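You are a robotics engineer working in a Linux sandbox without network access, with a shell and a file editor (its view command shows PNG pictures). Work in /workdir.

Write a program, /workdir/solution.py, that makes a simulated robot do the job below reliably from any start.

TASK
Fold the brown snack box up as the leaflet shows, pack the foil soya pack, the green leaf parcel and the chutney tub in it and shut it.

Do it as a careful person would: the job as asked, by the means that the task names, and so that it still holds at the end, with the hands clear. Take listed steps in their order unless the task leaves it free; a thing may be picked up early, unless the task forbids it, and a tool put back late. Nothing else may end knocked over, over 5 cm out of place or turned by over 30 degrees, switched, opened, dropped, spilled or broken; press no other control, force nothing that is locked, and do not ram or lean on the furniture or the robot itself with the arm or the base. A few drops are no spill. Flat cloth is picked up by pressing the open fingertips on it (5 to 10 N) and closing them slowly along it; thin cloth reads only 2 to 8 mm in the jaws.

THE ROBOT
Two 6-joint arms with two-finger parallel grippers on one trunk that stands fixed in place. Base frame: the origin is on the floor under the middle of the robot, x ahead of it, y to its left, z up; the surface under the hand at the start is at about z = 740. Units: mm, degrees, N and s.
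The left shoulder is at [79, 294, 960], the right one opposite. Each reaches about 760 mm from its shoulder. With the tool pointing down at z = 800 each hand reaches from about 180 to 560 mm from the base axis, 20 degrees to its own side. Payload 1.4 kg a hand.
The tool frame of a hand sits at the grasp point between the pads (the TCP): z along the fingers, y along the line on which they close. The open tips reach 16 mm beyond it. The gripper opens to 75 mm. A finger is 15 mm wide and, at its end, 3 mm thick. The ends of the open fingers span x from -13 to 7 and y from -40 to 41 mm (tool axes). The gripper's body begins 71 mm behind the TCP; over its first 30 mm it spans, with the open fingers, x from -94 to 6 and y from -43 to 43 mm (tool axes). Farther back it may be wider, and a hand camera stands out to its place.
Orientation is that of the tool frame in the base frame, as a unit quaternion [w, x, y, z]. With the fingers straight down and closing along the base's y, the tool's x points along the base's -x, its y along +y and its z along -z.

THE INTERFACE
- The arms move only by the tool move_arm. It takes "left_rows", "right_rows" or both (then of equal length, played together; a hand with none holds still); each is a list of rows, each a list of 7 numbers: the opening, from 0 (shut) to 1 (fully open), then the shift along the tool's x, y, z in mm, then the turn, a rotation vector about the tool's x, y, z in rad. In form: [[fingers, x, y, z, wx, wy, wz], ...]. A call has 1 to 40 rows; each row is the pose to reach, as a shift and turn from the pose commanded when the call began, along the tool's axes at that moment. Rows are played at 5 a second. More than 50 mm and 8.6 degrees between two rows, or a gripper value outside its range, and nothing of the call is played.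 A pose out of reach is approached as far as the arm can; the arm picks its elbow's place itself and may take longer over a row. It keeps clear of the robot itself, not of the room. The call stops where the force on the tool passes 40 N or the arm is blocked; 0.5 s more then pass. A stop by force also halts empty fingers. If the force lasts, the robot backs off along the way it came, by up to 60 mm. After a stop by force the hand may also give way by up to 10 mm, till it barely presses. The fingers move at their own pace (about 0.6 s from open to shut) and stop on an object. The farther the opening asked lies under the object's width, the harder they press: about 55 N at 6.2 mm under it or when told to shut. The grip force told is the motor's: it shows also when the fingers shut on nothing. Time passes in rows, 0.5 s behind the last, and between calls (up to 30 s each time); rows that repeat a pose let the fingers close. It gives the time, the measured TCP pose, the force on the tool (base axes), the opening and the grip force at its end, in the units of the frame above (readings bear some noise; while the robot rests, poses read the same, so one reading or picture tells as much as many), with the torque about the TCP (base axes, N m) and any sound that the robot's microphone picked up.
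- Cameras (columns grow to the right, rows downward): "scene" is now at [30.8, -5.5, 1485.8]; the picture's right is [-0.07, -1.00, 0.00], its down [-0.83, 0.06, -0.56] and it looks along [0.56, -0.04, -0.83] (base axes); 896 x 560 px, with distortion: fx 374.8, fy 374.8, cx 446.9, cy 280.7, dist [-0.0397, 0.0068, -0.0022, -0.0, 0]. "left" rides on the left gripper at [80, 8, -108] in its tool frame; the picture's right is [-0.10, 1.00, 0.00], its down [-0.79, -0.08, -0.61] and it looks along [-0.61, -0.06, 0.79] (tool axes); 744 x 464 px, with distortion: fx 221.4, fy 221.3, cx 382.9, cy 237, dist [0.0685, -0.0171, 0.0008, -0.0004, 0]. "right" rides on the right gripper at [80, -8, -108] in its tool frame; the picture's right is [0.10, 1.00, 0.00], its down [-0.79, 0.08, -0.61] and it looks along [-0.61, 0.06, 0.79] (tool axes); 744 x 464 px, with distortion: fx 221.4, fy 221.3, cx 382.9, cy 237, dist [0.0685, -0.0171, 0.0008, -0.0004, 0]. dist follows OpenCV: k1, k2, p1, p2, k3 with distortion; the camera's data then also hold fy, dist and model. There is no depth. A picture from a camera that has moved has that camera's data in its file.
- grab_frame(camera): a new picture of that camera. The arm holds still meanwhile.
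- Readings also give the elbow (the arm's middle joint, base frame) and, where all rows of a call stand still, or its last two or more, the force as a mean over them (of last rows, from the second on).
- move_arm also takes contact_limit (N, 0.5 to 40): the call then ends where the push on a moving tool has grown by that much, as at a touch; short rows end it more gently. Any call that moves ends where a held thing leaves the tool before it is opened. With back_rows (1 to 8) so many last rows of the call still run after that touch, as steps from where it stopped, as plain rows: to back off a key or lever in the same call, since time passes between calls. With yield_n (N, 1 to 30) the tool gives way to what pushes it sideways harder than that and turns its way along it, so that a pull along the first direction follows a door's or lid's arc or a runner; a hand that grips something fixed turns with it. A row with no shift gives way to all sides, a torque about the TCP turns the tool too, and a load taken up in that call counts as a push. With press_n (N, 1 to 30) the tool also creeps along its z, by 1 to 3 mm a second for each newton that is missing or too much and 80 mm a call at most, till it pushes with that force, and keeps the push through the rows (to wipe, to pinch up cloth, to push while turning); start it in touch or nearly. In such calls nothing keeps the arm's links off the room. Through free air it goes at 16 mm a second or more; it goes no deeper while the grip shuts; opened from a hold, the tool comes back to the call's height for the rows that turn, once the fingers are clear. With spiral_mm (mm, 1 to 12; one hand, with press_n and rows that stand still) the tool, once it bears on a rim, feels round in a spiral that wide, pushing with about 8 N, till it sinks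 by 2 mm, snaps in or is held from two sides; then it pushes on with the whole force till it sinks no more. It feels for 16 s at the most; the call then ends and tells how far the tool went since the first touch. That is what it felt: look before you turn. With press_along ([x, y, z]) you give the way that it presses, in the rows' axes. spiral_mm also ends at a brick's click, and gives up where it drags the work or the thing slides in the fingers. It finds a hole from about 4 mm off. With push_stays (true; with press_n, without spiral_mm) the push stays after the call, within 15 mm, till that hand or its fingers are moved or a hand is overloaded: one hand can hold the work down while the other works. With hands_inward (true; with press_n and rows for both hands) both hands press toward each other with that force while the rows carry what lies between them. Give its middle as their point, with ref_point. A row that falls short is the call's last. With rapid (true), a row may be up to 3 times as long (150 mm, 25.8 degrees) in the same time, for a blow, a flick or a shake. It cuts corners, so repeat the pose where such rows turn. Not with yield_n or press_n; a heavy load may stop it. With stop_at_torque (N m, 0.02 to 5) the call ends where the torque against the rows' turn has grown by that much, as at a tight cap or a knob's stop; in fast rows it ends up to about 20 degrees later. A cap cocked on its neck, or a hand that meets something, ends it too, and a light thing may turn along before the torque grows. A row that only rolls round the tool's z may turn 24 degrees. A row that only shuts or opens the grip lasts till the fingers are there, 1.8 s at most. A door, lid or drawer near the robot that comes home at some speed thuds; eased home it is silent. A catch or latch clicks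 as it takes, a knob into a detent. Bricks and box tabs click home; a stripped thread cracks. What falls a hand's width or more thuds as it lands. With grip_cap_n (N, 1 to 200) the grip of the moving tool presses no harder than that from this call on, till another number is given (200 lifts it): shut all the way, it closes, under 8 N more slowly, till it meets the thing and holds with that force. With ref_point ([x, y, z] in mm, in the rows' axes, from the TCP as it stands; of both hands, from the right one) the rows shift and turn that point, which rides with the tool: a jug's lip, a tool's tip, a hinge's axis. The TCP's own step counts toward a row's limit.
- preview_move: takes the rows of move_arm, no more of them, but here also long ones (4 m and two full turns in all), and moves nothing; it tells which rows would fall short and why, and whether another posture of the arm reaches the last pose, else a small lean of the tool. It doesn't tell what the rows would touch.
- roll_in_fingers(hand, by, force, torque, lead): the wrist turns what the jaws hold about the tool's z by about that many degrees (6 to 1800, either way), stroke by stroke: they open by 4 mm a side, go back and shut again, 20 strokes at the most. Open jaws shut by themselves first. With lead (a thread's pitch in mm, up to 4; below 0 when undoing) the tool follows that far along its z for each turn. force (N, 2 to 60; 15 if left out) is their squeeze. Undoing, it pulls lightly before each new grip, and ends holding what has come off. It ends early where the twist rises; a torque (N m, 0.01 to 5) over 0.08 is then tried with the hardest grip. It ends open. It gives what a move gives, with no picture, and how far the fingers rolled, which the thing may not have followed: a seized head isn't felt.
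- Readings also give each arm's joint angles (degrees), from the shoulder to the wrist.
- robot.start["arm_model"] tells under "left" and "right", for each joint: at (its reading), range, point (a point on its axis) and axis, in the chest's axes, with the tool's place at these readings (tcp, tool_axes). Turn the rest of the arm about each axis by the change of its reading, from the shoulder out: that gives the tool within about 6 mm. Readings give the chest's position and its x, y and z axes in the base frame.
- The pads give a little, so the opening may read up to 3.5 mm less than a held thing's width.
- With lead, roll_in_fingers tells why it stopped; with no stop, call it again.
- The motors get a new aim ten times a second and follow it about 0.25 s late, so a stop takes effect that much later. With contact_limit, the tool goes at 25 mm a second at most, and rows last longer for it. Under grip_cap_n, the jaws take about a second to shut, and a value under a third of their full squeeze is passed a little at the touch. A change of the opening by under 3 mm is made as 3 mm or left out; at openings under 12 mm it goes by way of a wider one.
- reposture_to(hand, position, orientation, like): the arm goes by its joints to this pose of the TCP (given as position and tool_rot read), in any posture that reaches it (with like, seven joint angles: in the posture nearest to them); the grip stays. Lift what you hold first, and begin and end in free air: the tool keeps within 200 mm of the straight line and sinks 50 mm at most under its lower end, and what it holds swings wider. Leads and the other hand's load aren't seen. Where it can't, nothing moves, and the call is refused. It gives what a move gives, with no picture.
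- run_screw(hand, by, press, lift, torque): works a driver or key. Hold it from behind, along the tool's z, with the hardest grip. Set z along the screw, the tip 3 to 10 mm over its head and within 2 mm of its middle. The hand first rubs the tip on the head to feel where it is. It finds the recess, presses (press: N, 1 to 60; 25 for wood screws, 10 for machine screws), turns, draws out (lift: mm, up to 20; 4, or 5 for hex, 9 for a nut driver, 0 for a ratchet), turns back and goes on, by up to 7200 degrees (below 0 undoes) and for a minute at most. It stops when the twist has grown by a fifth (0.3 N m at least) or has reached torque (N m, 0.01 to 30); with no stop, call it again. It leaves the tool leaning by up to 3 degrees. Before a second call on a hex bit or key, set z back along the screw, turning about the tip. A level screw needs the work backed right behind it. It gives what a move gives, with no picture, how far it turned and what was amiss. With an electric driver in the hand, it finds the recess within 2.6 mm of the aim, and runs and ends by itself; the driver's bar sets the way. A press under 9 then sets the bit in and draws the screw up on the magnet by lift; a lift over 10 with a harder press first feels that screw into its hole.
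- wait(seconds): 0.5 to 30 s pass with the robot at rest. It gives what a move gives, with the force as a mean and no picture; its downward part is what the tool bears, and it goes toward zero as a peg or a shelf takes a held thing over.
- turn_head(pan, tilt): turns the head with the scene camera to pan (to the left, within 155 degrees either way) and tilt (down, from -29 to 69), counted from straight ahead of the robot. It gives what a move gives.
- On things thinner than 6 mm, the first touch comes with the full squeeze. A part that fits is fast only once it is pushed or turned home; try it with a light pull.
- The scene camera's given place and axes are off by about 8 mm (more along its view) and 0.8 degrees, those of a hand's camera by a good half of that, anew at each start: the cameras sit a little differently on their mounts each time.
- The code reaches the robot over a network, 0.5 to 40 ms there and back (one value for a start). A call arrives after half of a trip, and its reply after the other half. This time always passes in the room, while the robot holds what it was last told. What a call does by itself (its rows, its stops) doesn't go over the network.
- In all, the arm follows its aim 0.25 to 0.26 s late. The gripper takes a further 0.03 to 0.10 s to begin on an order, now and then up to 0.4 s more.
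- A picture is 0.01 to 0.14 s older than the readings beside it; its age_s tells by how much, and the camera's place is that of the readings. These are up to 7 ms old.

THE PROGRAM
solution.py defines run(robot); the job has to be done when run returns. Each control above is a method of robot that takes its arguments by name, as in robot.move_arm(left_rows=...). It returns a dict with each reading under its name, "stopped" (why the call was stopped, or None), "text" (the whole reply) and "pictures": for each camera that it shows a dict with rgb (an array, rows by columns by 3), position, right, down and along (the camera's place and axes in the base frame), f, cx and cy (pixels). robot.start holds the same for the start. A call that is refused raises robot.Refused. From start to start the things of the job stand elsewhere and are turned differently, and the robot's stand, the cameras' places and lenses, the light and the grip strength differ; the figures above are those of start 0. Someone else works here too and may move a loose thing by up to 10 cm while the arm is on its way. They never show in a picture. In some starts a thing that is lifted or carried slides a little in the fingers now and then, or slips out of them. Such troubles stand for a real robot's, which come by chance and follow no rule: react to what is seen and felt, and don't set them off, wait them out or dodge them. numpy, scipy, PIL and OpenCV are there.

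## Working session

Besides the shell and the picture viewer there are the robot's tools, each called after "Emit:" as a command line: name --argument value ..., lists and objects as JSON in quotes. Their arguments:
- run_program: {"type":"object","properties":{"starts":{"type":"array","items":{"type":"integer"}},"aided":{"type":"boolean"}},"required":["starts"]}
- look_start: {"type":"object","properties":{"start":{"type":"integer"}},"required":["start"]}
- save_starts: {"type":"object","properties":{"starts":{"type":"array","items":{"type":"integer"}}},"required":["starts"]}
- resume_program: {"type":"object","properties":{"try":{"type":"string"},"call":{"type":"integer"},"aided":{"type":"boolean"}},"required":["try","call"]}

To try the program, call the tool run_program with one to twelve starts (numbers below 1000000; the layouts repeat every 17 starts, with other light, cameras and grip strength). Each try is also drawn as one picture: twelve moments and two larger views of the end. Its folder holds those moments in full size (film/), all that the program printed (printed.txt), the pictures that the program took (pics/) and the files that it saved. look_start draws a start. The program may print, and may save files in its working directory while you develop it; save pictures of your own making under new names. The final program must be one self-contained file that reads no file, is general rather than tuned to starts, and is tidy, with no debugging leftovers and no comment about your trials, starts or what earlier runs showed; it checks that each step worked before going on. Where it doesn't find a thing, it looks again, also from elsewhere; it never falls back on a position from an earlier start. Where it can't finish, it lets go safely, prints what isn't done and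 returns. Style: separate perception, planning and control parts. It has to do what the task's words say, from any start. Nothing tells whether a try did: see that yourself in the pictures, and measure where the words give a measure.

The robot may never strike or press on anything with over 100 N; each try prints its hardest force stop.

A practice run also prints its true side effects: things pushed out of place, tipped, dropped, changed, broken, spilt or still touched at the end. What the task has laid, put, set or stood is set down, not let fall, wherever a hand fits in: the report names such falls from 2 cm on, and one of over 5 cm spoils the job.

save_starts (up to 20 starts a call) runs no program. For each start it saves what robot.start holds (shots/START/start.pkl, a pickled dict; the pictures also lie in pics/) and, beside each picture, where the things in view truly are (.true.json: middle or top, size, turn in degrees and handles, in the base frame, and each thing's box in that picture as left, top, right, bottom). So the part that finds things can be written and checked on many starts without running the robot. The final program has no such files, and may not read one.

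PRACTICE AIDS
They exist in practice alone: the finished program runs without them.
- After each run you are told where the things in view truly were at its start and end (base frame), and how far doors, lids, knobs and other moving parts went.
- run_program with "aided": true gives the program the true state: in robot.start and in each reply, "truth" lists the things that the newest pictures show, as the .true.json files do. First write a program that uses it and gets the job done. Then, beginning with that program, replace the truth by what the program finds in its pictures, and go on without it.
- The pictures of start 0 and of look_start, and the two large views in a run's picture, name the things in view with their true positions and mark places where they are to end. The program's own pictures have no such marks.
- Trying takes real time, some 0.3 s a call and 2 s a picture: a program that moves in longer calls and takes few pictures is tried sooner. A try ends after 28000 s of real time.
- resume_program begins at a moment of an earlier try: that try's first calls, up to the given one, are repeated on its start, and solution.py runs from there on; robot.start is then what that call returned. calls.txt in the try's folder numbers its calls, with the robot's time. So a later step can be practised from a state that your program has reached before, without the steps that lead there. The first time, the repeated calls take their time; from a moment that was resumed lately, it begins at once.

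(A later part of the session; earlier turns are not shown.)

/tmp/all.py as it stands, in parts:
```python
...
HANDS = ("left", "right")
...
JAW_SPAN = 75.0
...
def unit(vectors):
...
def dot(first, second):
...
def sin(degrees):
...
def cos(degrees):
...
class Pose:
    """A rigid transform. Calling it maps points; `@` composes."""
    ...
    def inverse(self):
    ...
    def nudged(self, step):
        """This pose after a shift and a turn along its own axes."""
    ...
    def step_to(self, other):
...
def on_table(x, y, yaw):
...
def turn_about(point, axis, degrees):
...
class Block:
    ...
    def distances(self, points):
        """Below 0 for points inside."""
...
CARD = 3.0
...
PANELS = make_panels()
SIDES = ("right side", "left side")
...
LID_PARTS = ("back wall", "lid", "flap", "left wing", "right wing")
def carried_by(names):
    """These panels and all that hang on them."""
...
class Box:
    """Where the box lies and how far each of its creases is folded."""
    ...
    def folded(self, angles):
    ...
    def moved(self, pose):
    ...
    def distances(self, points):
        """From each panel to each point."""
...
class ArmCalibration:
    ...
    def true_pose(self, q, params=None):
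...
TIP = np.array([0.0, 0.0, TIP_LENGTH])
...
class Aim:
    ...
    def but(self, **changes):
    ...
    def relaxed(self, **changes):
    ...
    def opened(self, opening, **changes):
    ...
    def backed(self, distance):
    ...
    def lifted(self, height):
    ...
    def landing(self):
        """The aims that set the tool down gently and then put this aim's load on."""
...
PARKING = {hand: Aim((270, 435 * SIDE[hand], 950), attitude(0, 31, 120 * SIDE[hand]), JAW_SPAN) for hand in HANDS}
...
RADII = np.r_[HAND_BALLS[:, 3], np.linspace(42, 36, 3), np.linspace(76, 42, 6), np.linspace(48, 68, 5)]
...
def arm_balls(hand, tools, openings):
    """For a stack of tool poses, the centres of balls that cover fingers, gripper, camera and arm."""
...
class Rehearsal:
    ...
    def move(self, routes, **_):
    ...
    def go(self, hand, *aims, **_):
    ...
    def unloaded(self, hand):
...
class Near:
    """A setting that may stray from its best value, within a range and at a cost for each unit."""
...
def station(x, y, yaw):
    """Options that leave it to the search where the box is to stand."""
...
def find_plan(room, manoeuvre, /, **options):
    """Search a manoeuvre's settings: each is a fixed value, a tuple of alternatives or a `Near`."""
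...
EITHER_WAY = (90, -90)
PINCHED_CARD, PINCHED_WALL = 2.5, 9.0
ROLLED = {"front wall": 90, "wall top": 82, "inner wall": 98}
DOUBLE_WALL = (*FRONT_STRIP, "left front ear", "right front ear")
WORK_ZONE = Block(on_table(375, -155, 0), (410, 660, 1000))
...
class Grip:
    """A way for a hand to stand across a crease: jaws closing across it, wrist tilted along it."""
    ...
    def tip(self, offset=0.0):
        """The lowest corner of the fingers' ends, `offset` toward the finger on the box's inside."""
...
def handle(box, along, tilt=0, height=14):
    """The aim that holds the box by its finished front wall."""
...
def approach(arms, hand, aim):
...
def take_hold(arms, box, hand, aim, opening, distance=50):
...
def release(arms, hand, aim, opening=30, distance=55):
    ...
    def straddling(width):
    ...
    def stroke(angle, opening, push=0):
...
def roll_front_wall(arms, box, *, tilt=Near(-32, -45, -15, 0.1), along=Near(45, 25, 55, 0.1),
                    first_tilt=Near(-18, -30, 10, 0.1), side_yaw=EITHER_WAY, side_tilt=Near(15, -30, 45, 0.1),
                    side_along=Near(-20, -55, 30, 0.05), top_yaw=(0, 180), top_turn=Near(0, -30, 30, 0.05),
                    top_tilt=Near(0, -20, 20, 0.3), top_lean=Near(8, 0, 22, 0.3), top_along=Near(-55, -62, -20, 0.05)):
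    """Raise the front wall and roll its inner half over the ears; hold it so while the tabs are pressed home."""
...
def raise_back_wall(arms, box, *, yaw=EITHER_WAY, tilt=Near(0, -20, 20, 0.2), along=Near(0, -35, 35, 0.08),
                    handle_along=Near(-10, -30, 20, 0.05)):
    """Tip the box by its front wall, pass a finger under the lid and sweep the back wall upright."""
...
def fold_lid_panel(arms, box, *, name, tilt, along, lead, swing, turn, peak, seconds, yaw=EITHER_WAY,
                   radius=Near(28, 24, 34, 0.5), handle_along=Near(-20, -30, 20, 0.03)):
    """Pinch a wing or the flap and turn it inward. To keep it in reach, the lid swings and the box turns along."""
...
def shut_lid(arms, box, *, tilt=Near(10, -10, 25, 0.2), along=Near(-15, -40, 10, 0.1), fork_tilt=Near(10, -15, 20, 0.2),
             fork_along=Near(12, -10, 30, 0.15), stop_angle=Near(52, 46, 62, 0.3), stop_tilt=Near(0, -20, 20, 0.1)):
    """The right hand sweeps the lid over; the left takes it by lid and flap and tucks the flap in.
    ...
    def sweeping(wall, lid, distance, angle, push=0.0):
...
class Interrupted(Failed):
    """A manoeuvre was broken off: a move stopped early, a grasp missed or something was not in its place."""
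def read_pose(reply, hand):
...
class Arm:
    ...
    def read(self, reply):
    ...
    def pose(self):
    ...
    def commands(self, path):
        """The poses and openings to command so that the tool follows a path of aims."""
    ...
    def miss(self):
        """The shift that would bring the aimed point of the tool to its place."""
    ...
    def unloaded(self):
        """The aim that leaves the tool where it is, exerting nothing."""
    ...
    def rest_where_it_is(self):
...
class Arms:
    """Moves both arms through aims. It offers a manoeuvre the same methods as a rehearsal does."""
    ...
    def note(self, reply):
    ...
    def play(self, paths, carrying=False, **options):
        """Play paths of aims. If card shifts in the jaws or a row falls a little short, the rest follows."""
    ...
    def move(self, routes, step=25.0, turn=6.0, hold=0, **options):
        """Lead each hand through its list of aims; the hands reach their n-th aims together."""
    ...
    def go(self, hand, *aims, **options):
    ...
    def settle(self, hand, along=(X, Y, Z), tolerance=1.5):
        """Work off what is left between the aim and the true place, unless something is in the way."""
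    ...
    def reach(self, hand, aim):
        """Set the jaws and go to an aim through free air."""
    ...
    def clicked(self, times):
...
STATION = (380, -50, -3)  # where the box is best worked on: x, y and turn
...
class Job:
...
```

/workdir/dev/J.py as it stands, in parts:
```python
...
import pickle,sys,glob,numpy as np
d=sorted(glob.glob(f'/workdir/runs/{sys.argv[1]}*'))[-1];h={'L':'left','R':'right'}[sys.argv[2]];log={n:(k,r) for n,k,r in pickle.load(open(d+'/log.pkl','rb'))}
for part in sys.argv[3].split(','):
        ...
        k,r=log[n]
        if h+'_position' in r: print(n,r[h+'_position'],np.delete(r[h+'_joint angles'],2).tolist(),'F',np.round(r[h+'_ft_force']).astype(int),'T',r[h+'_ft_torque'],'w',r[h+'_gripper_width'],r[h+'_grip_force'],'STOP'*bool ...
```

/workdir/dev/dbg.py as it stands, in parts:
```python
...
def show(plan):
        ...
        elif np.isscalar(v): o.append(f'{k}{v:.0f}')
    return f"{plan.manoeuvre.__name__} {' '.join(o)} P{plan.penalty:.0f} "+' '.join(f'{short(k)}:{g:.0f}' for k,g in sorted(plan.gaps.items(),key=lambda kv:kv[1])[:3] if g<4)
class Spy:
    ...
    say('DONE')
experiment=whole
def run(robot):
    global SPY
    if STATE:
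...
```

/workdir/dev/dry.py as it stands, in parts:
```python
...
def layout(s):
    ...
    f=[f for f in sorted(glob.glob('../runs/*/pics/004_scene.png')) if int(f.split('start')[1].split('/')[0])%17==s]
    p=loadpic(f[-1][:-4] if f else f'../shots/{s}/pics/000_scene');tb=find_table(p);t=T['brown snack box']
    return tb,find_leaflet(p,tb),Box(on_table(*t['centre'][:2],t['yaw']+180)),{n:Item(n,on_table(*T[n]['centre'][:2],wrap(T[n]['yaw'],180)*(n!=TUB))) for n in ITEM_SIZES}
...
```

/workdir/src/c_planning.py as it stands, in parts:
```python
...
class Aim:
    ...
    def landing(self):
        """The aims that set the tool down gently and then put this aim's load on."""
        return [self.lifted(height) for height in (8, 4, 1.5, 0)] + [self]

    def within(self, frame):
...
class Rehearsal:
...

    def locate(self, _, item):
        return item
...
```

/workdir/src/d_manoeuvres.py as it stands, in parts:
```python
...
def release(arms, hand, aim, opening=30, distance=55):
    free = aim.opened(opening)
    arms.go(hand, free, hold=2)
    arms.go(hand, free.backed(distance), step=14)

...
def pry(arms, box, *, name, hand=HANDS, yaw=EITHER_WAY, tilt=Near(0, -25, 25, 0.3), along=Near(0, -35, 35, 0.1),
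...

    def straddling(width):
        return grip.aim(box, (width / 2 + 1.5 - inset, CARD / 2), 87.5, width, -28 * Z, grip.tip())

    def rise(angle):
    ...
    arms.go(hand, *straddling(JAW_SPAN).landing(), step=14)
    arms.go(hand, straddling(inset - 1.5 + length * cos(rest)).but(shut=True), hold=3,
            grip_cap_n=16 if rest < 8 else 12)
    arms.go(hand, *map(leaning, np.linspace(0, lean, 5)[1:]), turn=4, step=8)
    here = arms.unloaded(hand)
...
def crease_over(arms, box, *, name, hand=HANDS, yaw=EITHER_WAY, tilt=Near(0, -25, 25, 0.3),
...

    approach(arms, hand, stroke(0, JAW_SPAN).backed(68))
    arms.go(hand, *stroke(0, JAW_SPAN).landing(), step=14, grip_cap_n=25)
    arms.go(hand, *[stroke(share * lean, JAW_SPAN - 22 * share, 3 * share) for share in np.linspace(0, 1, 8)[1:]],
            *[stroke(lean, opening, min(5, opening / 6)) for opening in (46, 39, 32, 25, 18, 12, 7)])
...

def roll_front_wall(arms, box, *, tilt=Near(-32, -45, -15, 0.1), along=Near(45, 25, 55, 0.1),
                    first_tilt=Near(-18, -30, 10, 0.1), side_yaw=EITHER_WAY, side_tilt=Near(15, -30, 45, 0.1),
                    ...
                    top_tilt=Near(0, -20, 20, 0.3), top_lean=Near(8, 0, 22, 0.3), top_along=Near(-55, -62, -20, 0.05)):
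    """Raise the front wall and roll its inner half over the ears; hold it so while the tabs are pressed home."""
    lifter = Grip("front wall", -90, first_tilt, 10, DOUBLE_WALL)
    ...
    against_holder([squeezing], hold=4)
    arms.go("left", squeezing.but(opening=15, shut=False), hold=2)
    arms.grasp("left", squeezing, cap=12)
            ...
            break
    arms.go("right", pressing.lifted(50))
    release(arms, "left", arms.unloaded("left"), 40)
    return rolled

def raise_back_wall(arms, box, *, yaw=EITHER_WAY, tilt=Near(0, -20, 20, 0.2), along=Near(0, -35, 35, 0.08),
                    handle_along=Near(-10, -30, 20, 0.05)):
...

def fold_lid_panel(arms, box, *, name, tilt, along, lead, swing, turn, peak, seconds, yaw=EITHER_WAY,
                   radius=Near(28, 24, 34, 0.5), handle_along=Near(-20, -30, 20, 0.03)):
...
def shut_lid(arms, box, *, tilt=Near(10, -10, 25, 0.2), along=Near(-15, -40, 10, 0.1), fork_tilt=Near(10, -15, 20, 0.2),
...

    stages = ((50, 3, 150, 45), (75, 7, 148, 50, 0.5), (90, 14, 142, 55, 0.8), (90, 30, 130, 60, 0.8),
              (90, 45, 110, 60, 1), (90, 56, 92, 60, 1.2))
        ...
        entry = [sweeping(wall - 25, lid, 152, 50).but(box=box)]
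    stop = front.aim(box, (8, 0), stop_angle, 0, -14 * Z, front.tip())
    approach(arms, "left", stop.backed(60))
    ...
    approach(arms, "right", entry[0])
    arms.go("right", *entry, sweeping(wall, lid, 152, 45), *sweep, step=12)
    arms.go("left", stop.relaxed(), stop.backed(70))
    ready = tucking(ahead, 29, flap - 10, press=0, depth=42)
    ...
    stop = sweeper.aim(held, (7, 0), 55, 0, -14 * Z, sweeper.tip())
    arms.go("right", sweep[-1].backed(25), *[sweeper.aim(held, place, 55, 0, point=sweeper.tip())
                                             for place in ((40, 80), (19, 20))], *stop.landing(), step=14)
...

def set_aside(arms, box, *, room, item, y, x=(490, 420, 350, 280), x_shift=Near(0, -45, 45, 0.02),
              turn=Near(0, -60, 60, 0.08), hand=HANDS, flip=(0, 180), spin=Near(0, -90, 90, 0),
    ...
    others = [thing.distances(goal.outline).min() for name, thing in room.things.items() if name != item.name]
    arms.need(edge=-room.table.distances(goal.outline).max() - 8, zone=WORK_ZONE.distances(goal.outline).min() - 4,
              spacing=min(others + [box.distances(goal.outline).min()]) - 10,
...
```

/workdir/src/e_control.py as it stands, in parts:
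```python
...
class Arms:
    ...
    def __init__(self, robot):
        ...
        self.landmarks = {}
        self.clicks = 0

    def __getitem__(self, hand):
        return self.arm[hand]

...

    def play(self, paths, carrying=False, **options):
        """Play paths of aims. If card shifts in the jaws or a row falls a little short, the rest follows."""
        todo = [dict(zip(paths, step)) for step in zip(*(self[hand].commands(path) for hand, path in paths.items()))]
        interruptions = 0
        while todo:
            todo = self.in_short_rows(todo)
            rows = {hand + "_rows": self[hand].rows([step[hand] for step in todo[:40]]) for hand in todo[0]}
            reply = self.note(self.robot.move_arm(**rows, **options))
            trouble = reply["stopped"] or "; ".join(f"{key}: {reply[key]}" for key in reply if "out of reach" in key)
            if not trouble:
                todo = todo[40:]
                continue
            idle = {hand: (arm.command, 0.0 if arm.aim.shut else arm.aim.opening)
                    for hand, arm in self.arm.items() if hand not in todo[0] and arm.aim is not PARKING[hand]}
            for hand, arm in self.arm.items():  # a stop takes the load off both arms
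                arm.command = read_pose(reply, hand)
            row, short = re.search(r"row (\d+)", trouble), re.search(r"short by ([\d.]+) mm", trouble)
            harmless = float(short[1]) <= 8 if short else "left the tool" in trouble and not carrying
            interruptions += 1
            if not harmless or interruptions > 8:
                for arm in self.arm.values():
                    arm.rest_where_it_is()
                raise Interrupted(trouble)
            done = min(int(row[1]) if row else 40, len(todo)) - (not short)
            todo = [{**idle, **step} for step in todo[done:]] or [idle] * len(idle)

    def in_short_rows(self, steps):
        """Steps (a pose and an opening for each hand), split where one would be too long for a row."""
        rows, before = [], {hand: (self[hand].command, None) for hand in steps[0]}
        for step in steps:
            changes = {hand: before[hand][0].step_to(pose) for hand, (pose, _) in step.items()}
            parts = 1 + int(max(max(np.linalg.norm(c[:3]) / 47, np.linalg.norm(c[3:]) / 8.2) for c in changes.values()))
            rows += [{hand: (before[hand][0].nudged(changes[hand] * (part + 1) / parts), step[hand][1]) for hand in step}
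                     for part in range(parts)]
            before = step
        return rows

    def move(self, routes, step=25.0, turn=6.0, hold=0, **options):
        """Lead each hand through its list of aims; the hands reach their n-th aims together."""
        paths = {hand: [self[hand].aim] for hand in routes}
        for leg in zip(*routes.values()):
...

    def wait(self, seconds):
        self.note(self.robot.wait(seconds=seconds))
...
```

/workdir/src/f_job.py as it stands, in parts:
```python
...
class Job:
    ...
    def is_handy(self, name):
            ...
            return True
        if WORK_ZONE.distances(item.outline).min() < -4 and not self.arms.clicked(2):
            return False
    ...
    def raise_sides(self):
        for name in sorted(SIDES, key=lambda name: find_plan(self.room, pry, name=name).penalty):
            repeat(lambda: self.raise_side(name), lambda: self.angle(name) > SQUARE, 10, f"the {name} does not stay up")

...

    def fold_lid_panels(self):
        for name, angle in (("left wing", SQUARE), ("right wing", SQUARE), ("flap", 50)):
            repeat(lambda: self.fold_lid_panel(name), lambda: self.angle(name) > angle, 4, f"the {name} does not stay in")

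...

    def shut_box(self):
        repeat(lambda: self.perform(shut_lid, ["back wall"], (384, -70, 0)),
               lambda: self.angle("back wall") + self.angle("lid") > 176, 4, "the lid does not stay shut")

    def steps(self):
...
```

View /workdir/runs/076_start1/film.png

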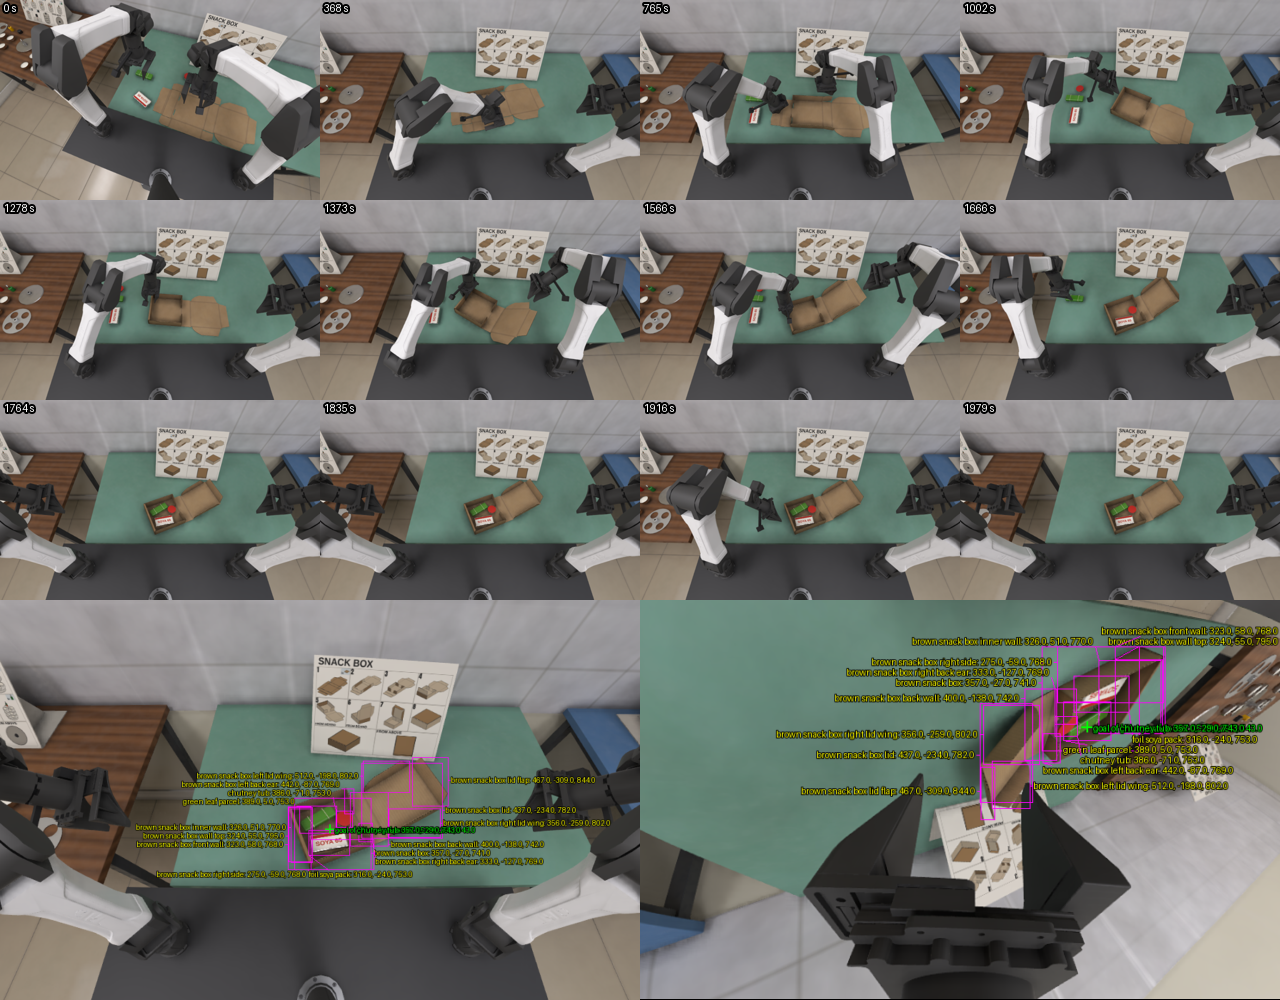

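```bash
cd /workdir/dev; for r in "1 139 156" "1 169 186" "1 271 287" "1 318 330" "0 258 272" "0 191 208" "7 113 130" "7 269 281"; do set -- $r; bash T 076_start$1 $2 $3 | grep -v "look\|:13 \|pry\|slide\|fold_ear" | uniq | head -4| paste -sd' ' | cut -c1-330; done; sed -n 1,3p /dev/null; cat > /tmp/a.py <<'E'
from dry import *
for bw,lid in ((25,0),(35,10),(40,20),(45,30),(45,45)):
    J=setup(7);J.arms.clicks=2;A={n:90 for n in carried_by(SIDES)};J.room.box=Box(on_table(380,-50,-3),{**A,**ROLLED,'back wall':bw,'lid':lid});print('\nBW',bw,lid)
    try: J.fold_lid_panels()
    except Failed as e: print(e)
E
OMP_NUM_THREADS=1 Q=3 python - </tmp/a.py | cut -c1-190
```

```text
# 139 crease_over right yaw90 LS P1  148 :9 R13 F[0 0 29] w74.8 @(317,-58,741,0,t0) LS=5 149 :10 R21 F[6 2 25] w4.5 LS=25 150 :12 
# 169 crease_over right yaw90 lean34 LS P2  178 :9 R13 F[1 0 28] w74.9  179 :10 R14 F[6 -1 26] w23.1 LS=145 LFE=-17 LBE=-17 180 :12 @(308,-58,741,0,t0) LFE=-23 LBE=-23
# 271 crease_over right yaw-90 tilt-15 lean30 RS P8  279 :9 R13 F[1 1 25] w75.0  280 :10 R14 F[-7 -1 23] w14.6 RS=141 RFE=-10 RBE=-10 281 :12 RS=137 RFE=-5 RBE=-5
# 318 crease_over right yaw-90 lean35 RS P2  322 :9 R13 F[1 -2 28] w75.0  323 :10 R21 F[1 5 27] w13.3 RS=145 RFE=-18 RBE=-18 324 :12 RFE=-20 RBE=-20
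# 258 crease_over right yaw90 LS P0  264 :9 R13 F[1 2 28] w75.0  265 :10 R21 F[6 1 25] w18.9 LS=144 LFE=-15 LBE=-15 266 :12 @(362,-73,741,0,t0) LS=151 LFE=-39 LBE=-40
# 191 crease_over left yaw90 tilt25 along-16 lean37 RS P10  200 :9 L13 F[2 -4 24] w75.0  201 :10 L21 F[-2 -2 26] w10.8 RS=147 RFE=-24 RBE=-24 202 :12 RS=149 RFE=-33 RBE=-34
# 113 crease_over left yaw-90 LS P0  122 :9 L13 F[-1 0 27] w75.0  123 :10 L21 F[5 1 28] w17.0 LS=146 LFE=-19 LBE=-19 124 :12 LS=151 LFE=-40 LBE=-40
# 269 crease_over right yaw-90 tilt-9 lean35 RS P4  273 :9 R13 F[0 -1 31] w75.0  274 :10 R21 F[-5 -1 30] w9.0 RS=146 RFE=-20 RBE=-20 275 :12 RFE=-24 RBE=-25

BW 25 0
   slide   fold_lid_panel yaw90 LW tilt61 along-30 peak156 seconds25 lead30 swing27 turn0 P6 FL:2
   slide   fold_lid_panel yaw90 RW tilt-49 along36 peak156 seconds25 lead19 swing-8 turn-43 P8 FL:3
   fold_
BW 35 10
   slide   fold_lid_panel yaw90 LW tilt58 along-30 peak156 seconds25 lead26 swing27 turn0 P6 FL:3
   slide   fold_lid_panel yaw90 RW tilt-46 along30 peak151 seconds25 lead26 swing-15 turn-45 P9 
   fold_
BW 40 20
   slide   fold_lid_panel yaw90 handle_along-16 LW tilt74 along-40 peak155 seconds25 lead26 swing24 turn4 P8 
   fold_lid_panel yaw-90 handle_along-16 RW tilt-79 along40 peak152 seconds25 lead34 swing-8 turn-15 P22 stand:0
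   slide   fold_
BW 45 30
   fold_lid_panel yaw90 radius33 LW tilt95 along-32 peak142 seconds25 lead25 swing19 turn-3 P26 
   fold_lid_panel yaw90 LW tilt59 along-30 peak156 seconds25 lead34 swing14 turn-7 P7 FL:3
   fold_lid_panel yaw-90 handle_along-17 RW tilt-68 along31 peak156 seconds25 lead20 swing-8 turn-18 P10 FL:0
   fold_lid_panel yaw90 handle_along-26 FL tilt32 along-16 peak116 seconds0 lead1 swing-15 turn50 P9 

BW 45 45
   slide   fold_lid_panel yaw90 handle_along-15 LW tilt88 along-31 peak147 seconds25 lead25 swing-1 turn-13 P25 FL:2
   fold_lid_panel yaw90 handle_along-4 LW tilt88 along-31 peak147 seconds25 lead34 swing2 turn1 P21 FL:2
      transit right other arm -5 at 3/23
   fold_lid_panel yaw90 handle_along-4 LW tilt88 along-31 peak147 seconds25 lead34 swing2 turn1 P21 FL:2
      transit right other arm -5 at 3/23
   fold_lid_panel yaw90 handle_along-4 LW tilt88 along-31 peak147 seconds25 lead34 swing2 turn1 P21 FL:2
      transit right other arm -5 at 3/23
the left wing does not stay in
```

```bash
cd /workdir/dev; cat > P.py <<'E'
# P.py run hand n1-n2: calibrated tip in true box frame
from S import *
d=sorted(glob.glob(f'/workdir/runs/{sys.argv[1]}*'))[-1];h={'L':'left','R':'right'}[sys.argv[2]];log=pickle.load(open(d+'/log.pkl','rb'))
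job,G,_=dec(pickle.load(open(sorted(glob.glob(d+'/state_*'),key=os.path.getmtime)[-1],'rb'))[1]);arm=job.arms[h]
want=[n for part in sys.argv[3].split(',') for n in range(int(part.split('-')[0]),int(part.split('-')[-1])+1)];A={};B=None
for n,k,r in log:
    for t in r.get('truth',[]):
        if t['name']=='brown snack box': B=G@on_table(*t['centre'][:2],t['yaw']+180)
        if 'now' in t: A[t['name'].replace('brown snack box ','').replace('lid ','')]=t['now']
    if n in want and h+'_position' in r:
        arm.read(r);T=arm.calibration.true_pose(arm.q);P=B.inverse()@T;box=Box(B,A)
        D=(box.distances(arm_balls(h,Pose([T.p],T.R[None]),np.array([arm.width]))[0])-RADII).min(1)
        print(n,'tip',P(TIP).round(0),'dir',(P.R[:,2]*100).round(0),'w%.0f'%arm.width,'F',(B.R.T@r[h+'_ft_force']).round(0),*[f'{short(k)}:{g:.0f}' for k,g in zip(PANELS,D) if g<2])
E
python P.py 076_start0 L 472-475,513-515,553-555; python P.py 076_start1 L 526-529,570-572;python P.py 076_start7 L 486-489
```

```text
472 tip [-63. 105.  19.] dir [ 55.  -1. -84.] w65 F [ 3. -4.  9.] IW:-4 RS:-6
473 tip [-60.  89.  14.] dir [ 55.  -0. -83.] w45 F [ 2.  0. 12.] IW:0 RS:-5
474 tip [-56.  82.  16.] dir [ 57.  -1. -82.] w30 F [ 0. -0.  9.] FW:1 IW:0 RS:-3
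475 tip [-54.  89.  19.] dir [ 58.  -2. -82.] w8 F [ 0. -1.  2.] FW:-3 WT:-4 IW:-5 RS:-0 RFE:-2
513 tip [-58.  80.  18.] dir [ 63.  -5. -77.] w45 F [ 2. -3. 13.] IW:-2 RS:-7
514 tip [-55.  78.  17.] dir [ 64.  -5. -77.] w30 F [1. 0. 9.] FW:-3 WT:-1 IW:-1 RS:-4 RFE:1
515 tip [-52.  89.  20.] dir [ 65.  -2. -76.] w8 F [ 0. -3.  8.] FW:-2 WT:-4 IW:-5 RS:-1 RFE:-2
553 tip [-54.  83.   7.] dir [ 61.  -5. -79.] w45 F [ 4. -4. 13.] IW:-2 RS:-8
554 tip [-51.  80.   9.] dir [ 62.  -7. -78.] w31 F [-2. -0. 12.] FW:-1 WT:1 IW:-3 RS:-5
555 tip [-46.  89.  13.] dir [ 64.  -2. -77.] w8 F [ 0. -2.  4.] FW:-2 WT:-4 IW:-5 RS:-1 RFE:-2
526 tip [-59. 108.  24.] dir [ 61.   0. -79.] w65 F [ 3. -4. 10.] IW:-5 RS:-2
527 tip [-52.  94.  17.] dir [ 62.   0. -78.] w45 F [ 2.  1. 11.] IW:-3 RS:-0
528 tip [-50.  87.  18.] dir [ 63.  -1. -78.] w30 F [-1.  1.  7.] IW:-2 RS:1
529 tip [-49.  91.  19.] dir [ 64.  -1. -77.] w8 F [ 4. -2.  2.] FW:-1 WT:-5 IW:-7 RS:2 RFE:-4
570 tip [-53.  88.  20.] dir [ 66.  -1. -75.] w45 F [ 3. -3. 12.] RS:-3
571 tip [-51.  84.  21.] dir [ 67.  -0. -74.] w30 F [0. 0. 8.] RS:-1
572 tip [-49.  90.  21.] dir [ 68.   0. -74.] w8 F [ 2. -3.  4.] FW:-2 WT:-4 IW:-6 RS:0 RFE:-2
486 tip [-61. 106.  19.] dir [ 57.  -1. -82.] w65 F [ 3. -6. 10.] IW:-4 RS:-5
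487 tip [-53.  91.  12.] dir [ 58.  -1. -82.] w45 F [ 1.  1. 10.] IW:-1 RS:-2
488 tip [-53.  84.  14.] dir [ 59.  -1. -81.] w30 F [-1.  0.  6.] IW:-1 RS:-2
489 tip [-52.  89.  15.] dir [ 59.  -0. -81.] w8 F [ 3. -2.  1.] FW:-2 WT:-3 IW:-5 RS:-0 RFE:-1
```

```bash
cd /workdir/dev; cat > /tmp/e.py <<'E'
from ed import F
with F('c') as f:
    f.rep('''        return [self.lifted(height) for height in (8, 4, 1.5, 0)] + [self]
''','''        return [*map(self.lifted, (8, 4, 1.5, 0)), *[self.but(force=n * unit(self.force)) for n in (1, 2.5)], self]
''')
with F('d') as f:
    f.rep('''    free = aim.opened(opening)
    arms.go(hand, free, hold=2)
''','''    free = aim.opened(opening)
    arms.go(hand, *[aim.relaxed()] * 3, free, hold=2)
''')
    f.rep('''    def straddling(width):
        return grip.aim(box, (width / 2 + 1.5 - inset, CARD / 2), 87.5, width, -28 * Z, grip.tip())
''','''    def straddling(width, press=17):
        return grip.aim(box, (width / 2 + 1.5 - inset, CARD / 2), 87.5, width, -press * Z, grip.tip())
''')
    f.rep('''    arms.go(hand, straddling(inset - 1.5 + length * cos(rest)).but(shut=True), hold=3,
            grip_cap_n=16 if rest < 8 else 12)
''','''    arms.go(hand, straddling(JAW_SPAN, 28), straddling(inset - 1.5 + length * cos(rest), 28).but(shut=True), hold=3,
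            grip_cap_n=16 if rest < 8 else 12)
''')
    f.rep('''    approach(arms, hand, stroke(0, JAW_SPAN).backed(68))
    arms.go(hand, *stroke(0, JAW_SPAN).landing(), step=14, grip_cap_n=25)
''','''    astride = stroke(0, JAW_SPAN).shifted(14 * box.crease(name).R[:, 0])
    approach(arms, hand, astride.backed(68))
    arms.go(hand, astride.backed(24), *stroke(2, JAW_SPAN).landing(), step=14, grip_cap_n=25)
''')
    f.between('def roll_front_wall(','    """Raise the front wall','''def roll_front_wall(arms, box, *, tilt=Near(-32, -42, -15, 0.15), along=Near(42, 25, 50, 0.15),
                    first_tilt=Near(-18, -30, 10, 0.1), side_yaw=EITHER_WAY, side_tilt=Near(15, -30, 45, 0.1),
                    side_along=Near(-20, -55, 30, 0.05), top_yaw=(-26, 26, 154, 206), top_turn=Near(0, -6, 6, 0.05),
                    top_tilt=Near(0, -20, 20, 0.3), top_lean=Near(8, 0, 22, 0.3), top_along=Near(-55, -62, -20, 0.05)):
''')
    f.between('    arms.go("left", squeezing.but(opening=15','    arms.go("right", pressing.lifted(50))','''    arms.go("left", squeezing.but(shut=False), hold=5)  # a hard grip would keep the inner wall from sliding down
    release(arms, "right", arms.unloaded("right"))
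    ahead = box.pose.R[:, 1]
    pressing = top.aim(rolled, (-8, 58), 90 + top_lean, 18).shifted(-dot(arms.miss("left"), ahead) * ahead)
    arms.reach("right", pressing.lifted(30))
    arms.go("right", pressing.lifted(10), step=12)
    arms.settle("right")
    arms.go("right", *pressing.but(force=-4 * Z).landing(), hold=2)
    for press in (14, 20, 25, 29, 32, 34):
        if not arms.clicked(2) and arms.miss("right")[2] < 12:
            arms.go("right", pressing.but(force=-press * Z), hold=2)
''')
    f.rep('''    arms.go("right", pressing.lifted(50))
''','''    arms.go("right", pressing, pressing.lifted(50), step=14)
''')
    f.between('def raise_back_wall(','def fold_lid_panel(','''def raise_back_wall(arms, box, *, hand=HANDS, yaw=EITHER_WAY, tilt=Near(0, -45, 45, 0.1), along=Near(0, -35, 35, 0.1),
                    peak=Near(88, 55, 88, 0.6)):
    """Roll the empty box over onto its back wall and back again: that bends this crease and not the lid's."""
    grip, crease = Grip("front wall", yaw, tilt, along, DOUBLE_WALL), box.crease("back wall")

    def rolled(angle, load=1.0):
        stage = box.moved(turn_about(crease.p, crease.R[:, 1], angle) @ box.pose).folded({"back wall": angle})
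        aim = grip.aim(stage, (-3.5, 20), 90, PINCHED_WALL)
        return aim.but(force=load * (1.2 * stage.pose.R[:, 2] - 6 * stage.pose.R[:, 1] * sin(angle)), shut=True)

    sprung = box.folded({"back wall": 0.4 * peak})
    angles = np.linspace(0, peak, 8)
    take_hold(arms, box, hand, rolled(0), 40, 55)
    arms.go(hand, *[rolled(angle) for angle in angles[1:]])
    arms.wait(2)
    arms.go(hand, *[rolled(angle, angle / peak) for angle in angles[-2::-1]])
    release(arms, hand, rolled(0).but(box=sprung), 40)
    return sprung


''')
    f.between('    stages = ((50, 3, 150, 45)','    stop = front.aim(box, (8, 0)','''    steep = max(wall, 66 - lid)
    sweep = [sweeping(steep, lid + 4, 120, 45), sweeping(steep, lid + 4, 75, 45)]
    sweep += [sweeping(angle, lid + 8, 75, 50, 1.2) for angle in np.linspace(steep, 90, 3)[1:]]
    closing = [sweeping(90, angle, 75, 60, 2) for angle in np.linspace(min(lid + 8, 64), 64, 5)[1:]]
    if wall + lid < 60:
        entry = [sweeper.aim(box, (radius, 25), 45, 0, point=sweeper.tip()) for radius in (245, 195)]
        entry += [sweeping(wall, lid, 145, 45), sweeping((wall + steep) / 2, lid + 2, 135, 45)]
    else:
        entry = [sweeping(wall - 25, lid, 130, 45).but(box=box)]
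''')
    f.rep('''    arms.go("right", *entry, sweeping(wall, lid, 152, 45), *sweep, step=12)
''','''    arms.go("right", *entry, *sweep, step=14)
    arms.wait(15)
    arms.go("right", *closing, step=12)
''')
    f.rep('sweep[-1].backed(25)','closing[-1].backed(25)')
with F('c') as f:
    f.rep('''    def locate(self, _, item):''','''    def miss(self, _):
        return np.zeros(3)

    def locate(self, _, item):''')
with F('e') as f:
    f.rep('''    def wait(self, seconds):''','''    def miss(self, hand):
        return self[hand].miss()

    def wait(self, seconds):''')
    f.rep('''        self.clicks = 0

    def __getitem__''','''        self.clicks = 0
        self.slack = set()  # the hands whose load a stop has taken off

    def __getitem__''')
    f.between('    def play(self','    def move(self, routes','''    def play(self, paths, carrying=False, **options):
        """Play paths of aims. After a stop that does no harm, the rest follows."""
        todo = [dict(zip(paths, step)) for step in zip(*(self[hand].commands(path) for hand, path in paths.items()))]
        at_work = all(path[-1].shut or path[-1].force.any() for path in paths.values())
        interruptions = 0
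        while todo:
            todo = self.in_short_rows(todo)
            rows = {hand + "_rows": self[hand].rows([step[hand] for step in todo[:40]]) for hand in todo[0]}
            reply = self.note(self.robot.move_arm(**rows, **options))
            trouble = reply["stopped"] or "; ".join(f"{key}: {reply[key]}" for key in reply if "out of reach" in key)
            if not trouble:
                todo = todo[40:]
                continue
            idle = {hand: (arm.command, 0.0 if arm.aim.shut else arm.aim.opening)
                    for hand, arm in self.arm.items() if hand not in todo[0] and arm.aim is not PARKING[hand]}
            for hand, arm in self.arm.items():
                arm.command = read_pose(reply, hand)
            self.slack, interruptions = set(HANDS), interruptions + 1
            row, short = re.search(r"row (\\d+)", trouble), re.search(r"short by ([\\d.]+) mm", trouble)
            played = min(int(row[1]) if row else 40, len(todo))
            shifted = "left the tool" in trouble and not carrying
            strained = "blocked" in trouble and at_work and not carrying and played == min(40, len(todo))
            if interruptions > 8 or not (shifted or strained or short and float(short[1]) <= 8):
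                for arm in self.arm.values():
                    arm.rest_where_it_is()
                raise Interrupted(trouble)
            todo = [{**idle, **step} for step in todo[played - shifted:]] or [idle] * len(idle)

    def in_short_rows(self, steps):
        """Steps (a pose and an opening for each hand), split where one is too long or takes up a load again."""
        rows, before = [], {hand: (self[hand].command, None) for hand in steps[0]}
        for step in steps:
            ways = {hand: before[hand][0].step_to(pose) for hand, (pose, _) in step.items()}
            parts = 1 + int(max(max(np.linalg.norm(w[:3]) / 47, np.linalg.norm(w[3:]) / 8.2) for w in ways.values()))
            ease = 3 if self.slack & set(step) else 1
            rows += [{hand: (before[hand][0].nudged(share * ways[hand]), step[hand][1]) for hand in step}
                     for share in np.linspace(0, 1, ease * parts + 1)[1:]**ease]
            before, self.slack = step, self.slack - set(step)
        return rows

''')
E
python - </tmp/e.py; cat > /tmp/a.py <<'E'
from dry import *
J=setup(7);J.arms.clicks=2;A={n:90 for n in carried_by(SIDES)};J.room.box=Box(on_table(400,-65,-25),{**A,**ROLLED})
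for h in HANDS:
    print(show(find_plan(J.room,raise_back_wall,hand=h)));print(show(find_plan(J.room,raise_back_wall,hand=h,**station(*STATION))))
J.room.box=Box(on_table(400,-65,-25),A);print(show(find_plan(J.room,roll_front_wall,**station(420,-65,-25))))
for bw in (20,35):
    J.room.box=Box(on_table(384,-70,0),{**A,**ROLLED,'back wall':bw,'left wing':88,'right wing':88,'flap':58});p=find_plan(J.room,shut_lid);print(show(p))
E
OMP_NUM_THREADS=1 Q=3 python - </tmp/a.py | cut -c1-220
```

```text
raise_back_wall left yaw-90 tilt-45 peak65 P18 
raise_back_wall left yaw90 tilt-25 along-27 peak55 box_x333 box_y-6 box_yaw-3 P322 reach:-58 RS:3
raise_back_wall right yaw-90 tilt-5 peak84 P3 
raise_back_wall right yaw-90 peak77 box_x371 box_y-58 box_yaw-1 P7 
roll_front_wall tilt-36 along48 side_yaw90 top_yaw-26 top_lean22 top_along-58 box_x419 box_y-71 box_yaw-25 P6 
shut_lid  P9 
shut_lid  P9 
```

```bash
cd /workdir/dev; cat > /tmp/e.py <<'E'
from ed import F
with F('d') as f:
    f.rep('''def raise_back_wall(arms, box, *, hand=HANDS, yaw=EITHER_WAY, tilt=Near(0, -45, 45, 0.1), along=Near(0, -35, 35, 0.1),
                    peak=Near(88, 55, 88, 0.6)):''','''def raise_back_wall(arms, box, *, tilt=Near(0, -35, 35, 0.1), along=Near(0, -25, 25, 0.1), peak=Near(86, 65, 86, 0.6)):''')
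    f.between('    grip, crease = Grip("front wall", yaw, tilt','def fold_lid_panel','''    crease = box.crease("back wall")

    def rolled(angle, load):
        stage = box.moved(turn_about(crease.p, crease.R[:, 1], angle) @ box.pose).folded({"back wall": angle})
        return handle(stage, along, tilt, 20).but(force=-3 * load * sin(angle) * Z, moment=0.3 * load * crease.R[:, 1])

    sprung, angles = box.folded({"back wall": 0.4 * peak}), np.linspace(0, peak, 8)
    take_hold(arms, box, "right", rolled(0, 0), 40, 55)
    arms.go("right", *[rolled(angle, 1) for angle in angles[1:]])
    arms.wait(2)
    arms.go("right", *[rolled(angle, angle / peak) for angle in angles[-2::-1]])
    release(arms, "right", rolled(0, 0).but(box=sprung), 40)
    return sprung


''')
with F('f') as f:
    f.rep('''        repeat(lambda: self.perform(roll_front_wall, ["front wall"], (420, -65, -25)),''','''        repeat(lambda: self.perform(roll_front_wall, ["front wall"], WALL_STATION),''')
    f.rep('''        repeat(lambda: self.perform(raise_back_wall, ["back wall"]), lambda: self.angle("back wall") > 14, 4,
               "the back wall does not come up")''','''        repeat(lambda: self.perform(raise_back_wall, ["back wall"], WALL_STATION),
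               lambda: self.angle("back wall") > 14, 4, "the back wall does not come up")''')
    f.rep('''SQUARE = 83''','''WALL_STATION = (420, -65, -25)
SQUARE = 83''')
E
python - </tmp/e.py; cat > /tmp/a.py <<'E'
from dry import *
for s in (10,11):
    J=setup(s);print([(n.split()[1],*i.foot.p[:2].round().tolist(),round(i.foot.yaw)) for n,i in J.items.items()],J.room.table.pose.p.round(),J.room.table.size.round(),round(J.room.table.pose.yaw))
    import S;_fp=S.find_plan
    def fp(room,m,/,**k):
        p=_fp(room,m,**k)
        if m is set_aside: print('      ?',show(p))
        return p
    S.find_plan=fp
    try: J.clear_work_zone()
    except Failed as e: print(e)
    S.find_plan=_fp
E
OMP_NUM_THREADS=1 Q=30 python - </tmp/a.py | cut -c1-200
```

```text
[('tub', 605.0, -125.0, 0), ('soya', 356.0, 47.0, 22), ('leaf', 647.0, 34.0, -1)] [ 594. -186.  740.] [ 986.  690. 1000.] -90
      ? set_aside x490 left flip0 soya(356,47,22) y256 P0 
   set_a      ? set_aside x350 x_shift9 left flip0 spin78 lean-43 leaf(647,34,-1) y255 P8 
   set_a      ? set_aside x280 x_shift17 turn48 right flip0 spin32 lean-29 tub(605,-125,0) y213 P47 spacing:-4 zone:0
   rake      ? set_aside x280 x_shift10 turn-13 left flip0 spin-68 lean-44 tub(577,-73,0) y209 P41 spacing:-3 zone:1
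   rake      ? set_aside x350 x_shift33 left flip0 spin-32 lean-27 tub(550,-22,0) y202 P41 spacing:-3 zone:-1
   rake      ? set_aside x420 x_shift16 turn44 left flip0 lean-21 tub(523,28,0) y212 P76 spacing:-10 zone:-1 GLP:3
   rake      ? set_aside x350 x_shift-19 left flip0 spin69 lean3 tub(496,80,0) y205 P31 spacing:-3 zone:2
   rake      ? set_aside x350 x_shift4 left flip0 spin-40 tub(469,131,0) y203 P28 spacing:-3 zone:0
   rake      ? set_aside x350 x_shift4 left flip0 spin-40 tub(442,182,0) y203 P28 spacing:-3 zone:0
   rake      ? set_aside x350 x_shift4 left flip0 spin-40 tub(384,185,0) y203 P28 spacing:-3 zone:0
   rake      ? set_aside x350 x_shift4 left flip0 spin-40 tub(326,193,0) y203 P28 spacing:-3 zone:0
   rakethe chutney tub cannot be brought into reach
[('tub', 614.0, 34.0, 0), ('soya', 497.0, 146.0, 23), ('leaf', 654.0, -138.0, -61)] [ 615. -192.  740.] [ 974.  646. 1000.] -90
      ? set_aside x490 left flip0 soya(497,146,23) y244 P0 
   set_a      ? set_aside x350 turn-3 left flip0 spin-55 lean-37 tub(614,34,0) y249 P6 
   set_a      ? set_aside x350 x_shift10 right flip180 spin85 lean32 leaf(654,-138,-61) y196 P376 reach:-70 zone:-3 spacing:-1
   rake      ? set_aside x420 x_shift32 right flip180 spin47 lean15 leaf(623,-88,-61) y190 P407 reach:-70 zone:-9 spacing:-2
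   rake      ? set_aside x420 x_shift-4 left flip0 spin90 lean-42 leaf(592,-39,-61) y198 P75 spacing:-10 zone:-1
   rake      ? set_aside x420 x_shift-16 left flip0 spin90 lean-29 leaf(561,9,-61) y200 P73 spacing:-11 zone:-1
   rake      ? set_aside x350 x_shift24 left flip0 spin-62 lean-16 leaf(530,58,-61) y198 P50 spacing:-3 zone:-2 CT:0
   rake      ? set_aside x350 x_shift17 left flip0 spin90 lean-4 leaf(500,107,-61) y198 P42 spacing:-3 zone:-1 CT:0
   rake      ? set_aside x350 x_shift17 left flip0 spin17 leaf(448,135,-61) y198 P41 spacing:-3 zone:-1 CT:0
   rake      ? set_aside x350 x_shift17 left flip0 spin17 leaf(403,154,-61) y198 P41 spacing:-3 zone:-1 CT:0
   rake      ? set_aside x350 x_shift17 left flip0 spin17 leaf(345,155,-61) y198 P41 spacing:-3 zone:-1 CT:0
   rakethe green leaf parcel cannot be brought into reach
```

```bash
cd /workdir/dev; cat > /tmp/e.py <<'E'
from ed import F
with F('d') as f:
    f.rep('x=(490, 420, 350, 280), x_shift=Near(0, -45, 45, 0.02)','x=(500, 440, 380, 320), x_shift=Near(0, -35, 35, 0.02)')
    f.rep('zone=WORK_ZONE.distances(goal.outline).min() - 4','zone=WORK_ZONE.distances(goal.outline).min() + 10')
with F('f') as f:
    f.rep('''        if WORK_ZONE.distances(item.outline).min() < -4 and not self.arms.clicked(2):''','''        if item.foot.p[0] < 272 or WORK_ZONE.distances(item.outline).min() < -16 and not self.arms.clicked(2):''')
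    f.rep('lambda: self.angle(name) > SQUARE, 10,','lambda: self.angle(name) > SQUARE - 3, 12,')
    f.rep('''    def shut_box(self):
        repeat(lambda: self.perform(shut_lid, ["back wall"], (384, -70, 0)),
               lambda: self.angle("back wall") + self.angle("lid") > 176, 4, "the lid does not stay shut")
''','''    def shut_lid(self):
        self.fold_lid_panels(allowance=8)
        self.perform(shut_lid, ["back wall", *LID_PARTS[2:]], (384, -70, 0))

    def shut_box(self):
        repeat(self.shut_lid, lambda: self.angle("back wall") + self.angle("lid") > 176, 4, "the lid does not stay shut")
''')
    f.rep('''    def fold_lid_panels(self):''','''    def fold_lid_panels(self, allowance=0):''')
    f.rep('''            repeat(lambda: self.fold_lid_panel(name), lambda: self.angle(name) > angle, 4, f"the {name} does not stay in")''','''            repeat(lambda: self.fold_lid_panel(name), lambda: self.angle(name) > angle - allowance, 4,
                   f"the {name} does not stay in")''')
with F('dbg.py') as f:
    f.rep('''experiment=whole
''','''experiment=whole
Arms.slack=frozenset()
''')
E
python - </tmp/e.py; python build.py w.py 076_start7 595; (OMP_NUM_THREADS=1 Q=20 python dry.py 10,11,13,4,8,3,5,9 > /tmp/d1.txt 2>&1 &); (OMP_NUM_THREADS=1 Q=20 python dry.py 12,14,15,16,0,1,2,6,7 > /tmp/d2.txt 2>&1 &)
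```

```text
runs/076_start7 call 595
```

Emit:
resume_program --try "076_start7" --call 595 --aided true

```text
start 7: the program ran to its end; ended at 1506 s after 275 calls; force stops 2, the hardest at 40 N; side effects: none; picture: runs/078_start7/film.png
truly, at the start (base frame, mm): brown snack box middle [342.0, -2.0, 741.0], turned -165.0 degrees; foil soya pack middle [311.0, 342.0, 750.0], turned -113.0 degrees; brown snack box inside top [343.0, -4.0, 743.0], turned -165.0 degrees; green leaf parcel middle [491.0, 335.0, 750.0], turned 63.0 degrees; chutney tub middle [460.0, 206.0, 750.0], turned -74.0 degrees; brown snack box right side middle [233.0, -32.0, 741.0], turned to 0.0 degrees (shut 90.0, open 0.0); brown snack box right front ear middle [203.0, 82.0, 741.0], turned to -0.0 degrees (shut 90.0, open 0.0); brown snack box front wall middle [311.0, 112.0, 741.0], turned to -0.0 degrees (shut 90.0, open 0.0); brown snack box wall top middle [304.0, 141.0, 741.0], turned to -0.0 degrees (shut 90.0, open 0.0); brown snack box right back ear middle [264.0, -145.0, 741.0], turned to 0.0 degrees (shut 90.0, open 0.0); brown snack box inner wall middle [296.0, 169.0, 741.0], turned to -0.0 degrees (shut 90.0, open 0.0); brown snack box back wall middle [373.0, -116.0, 741.0], turned to -0.0 degrees (shut 90.0, open 0.0); brown snack box left side middle [452.0, 27.0, 741.0], turned to 0.0 degrees (shut 90.0, open 0.0); brown snack box left front ear middle [421.0, 141.0, 741.0], turned to -0.0 degrees (shut 90.0, open 0.0); brown snack box left back ear middle [482.0, -86.0, 741.0], turned to 0.0 degrees (shut 90.0, open 0.0); brown snack box right lid wing middle [305.0, -256.0, 741.0], turned to 0.0 degrees (shut 90.0, open 0.0)
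truly, at the end (base frame, mm): brown snack box back wall middle [388.0, -110.0, 768.0], turned to 87.6 degrees (shut 90.0, open 0.0); brown snack box wall top middle [371.0, 70.0, 795.0], turned to 77.1 degrees (shut 90.0, open 0.0); brown snack box front wall middle [371.0, 73.0, 768.0], turned to 89.6 degrees (shut 90.0, open 0.0); brown snack box inner wall middle [372.0, 66.0, 770.0], turned to 102.0 degrees (shut 90.0, open 0.0); brown snack box lid flap middle [372.0, 62.0, 772.0], turned to 87.2 degrees (shut 90.0, open 0.0)
truly, parts that move: brown snack box right side turns from 90 (shut) to 0 (open) degrees: 0 at the start, 0 to 146.5 on the way, 89.3 at the end; brown snack box right front ear turns from 90 (shut) to 0 (open) degrees: -0 at the start, -24.3 to 162.4 on the way, 89.6 at the end; brown snack box front wall turns from 90 (shut) to 0 (open) degrees: -0 at the start, -0.2 to 90.4 on the way, 89.6 at the end; brown snack box wall top turns from 90 (shut) to 0 (open) degrees: -0 at the start, -0.1 to 89.1 on the way, 77.1 at the end; brown snack box right back ear turns from 90 (shut) to 0 (open) degrees: 0 at the start, -24.6 to 162.3 on the way, 89.8 at the end; brown snack box inner wall turns from 90 (shut) to 0 (open) degrees: -0 at the start, -0 to 110 on the way, 102 at the end; brown snack box back wall turns from 90 (shut) to 0 (open) degrees: -0 at the start, -1.4 to 90.5 on the way, 87.6 at the end; brown snack box left side turns from 90 (shut) to 0 (open) degrees: 0 at the start, 0 to 151 on the way, 89.9 at the end
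```

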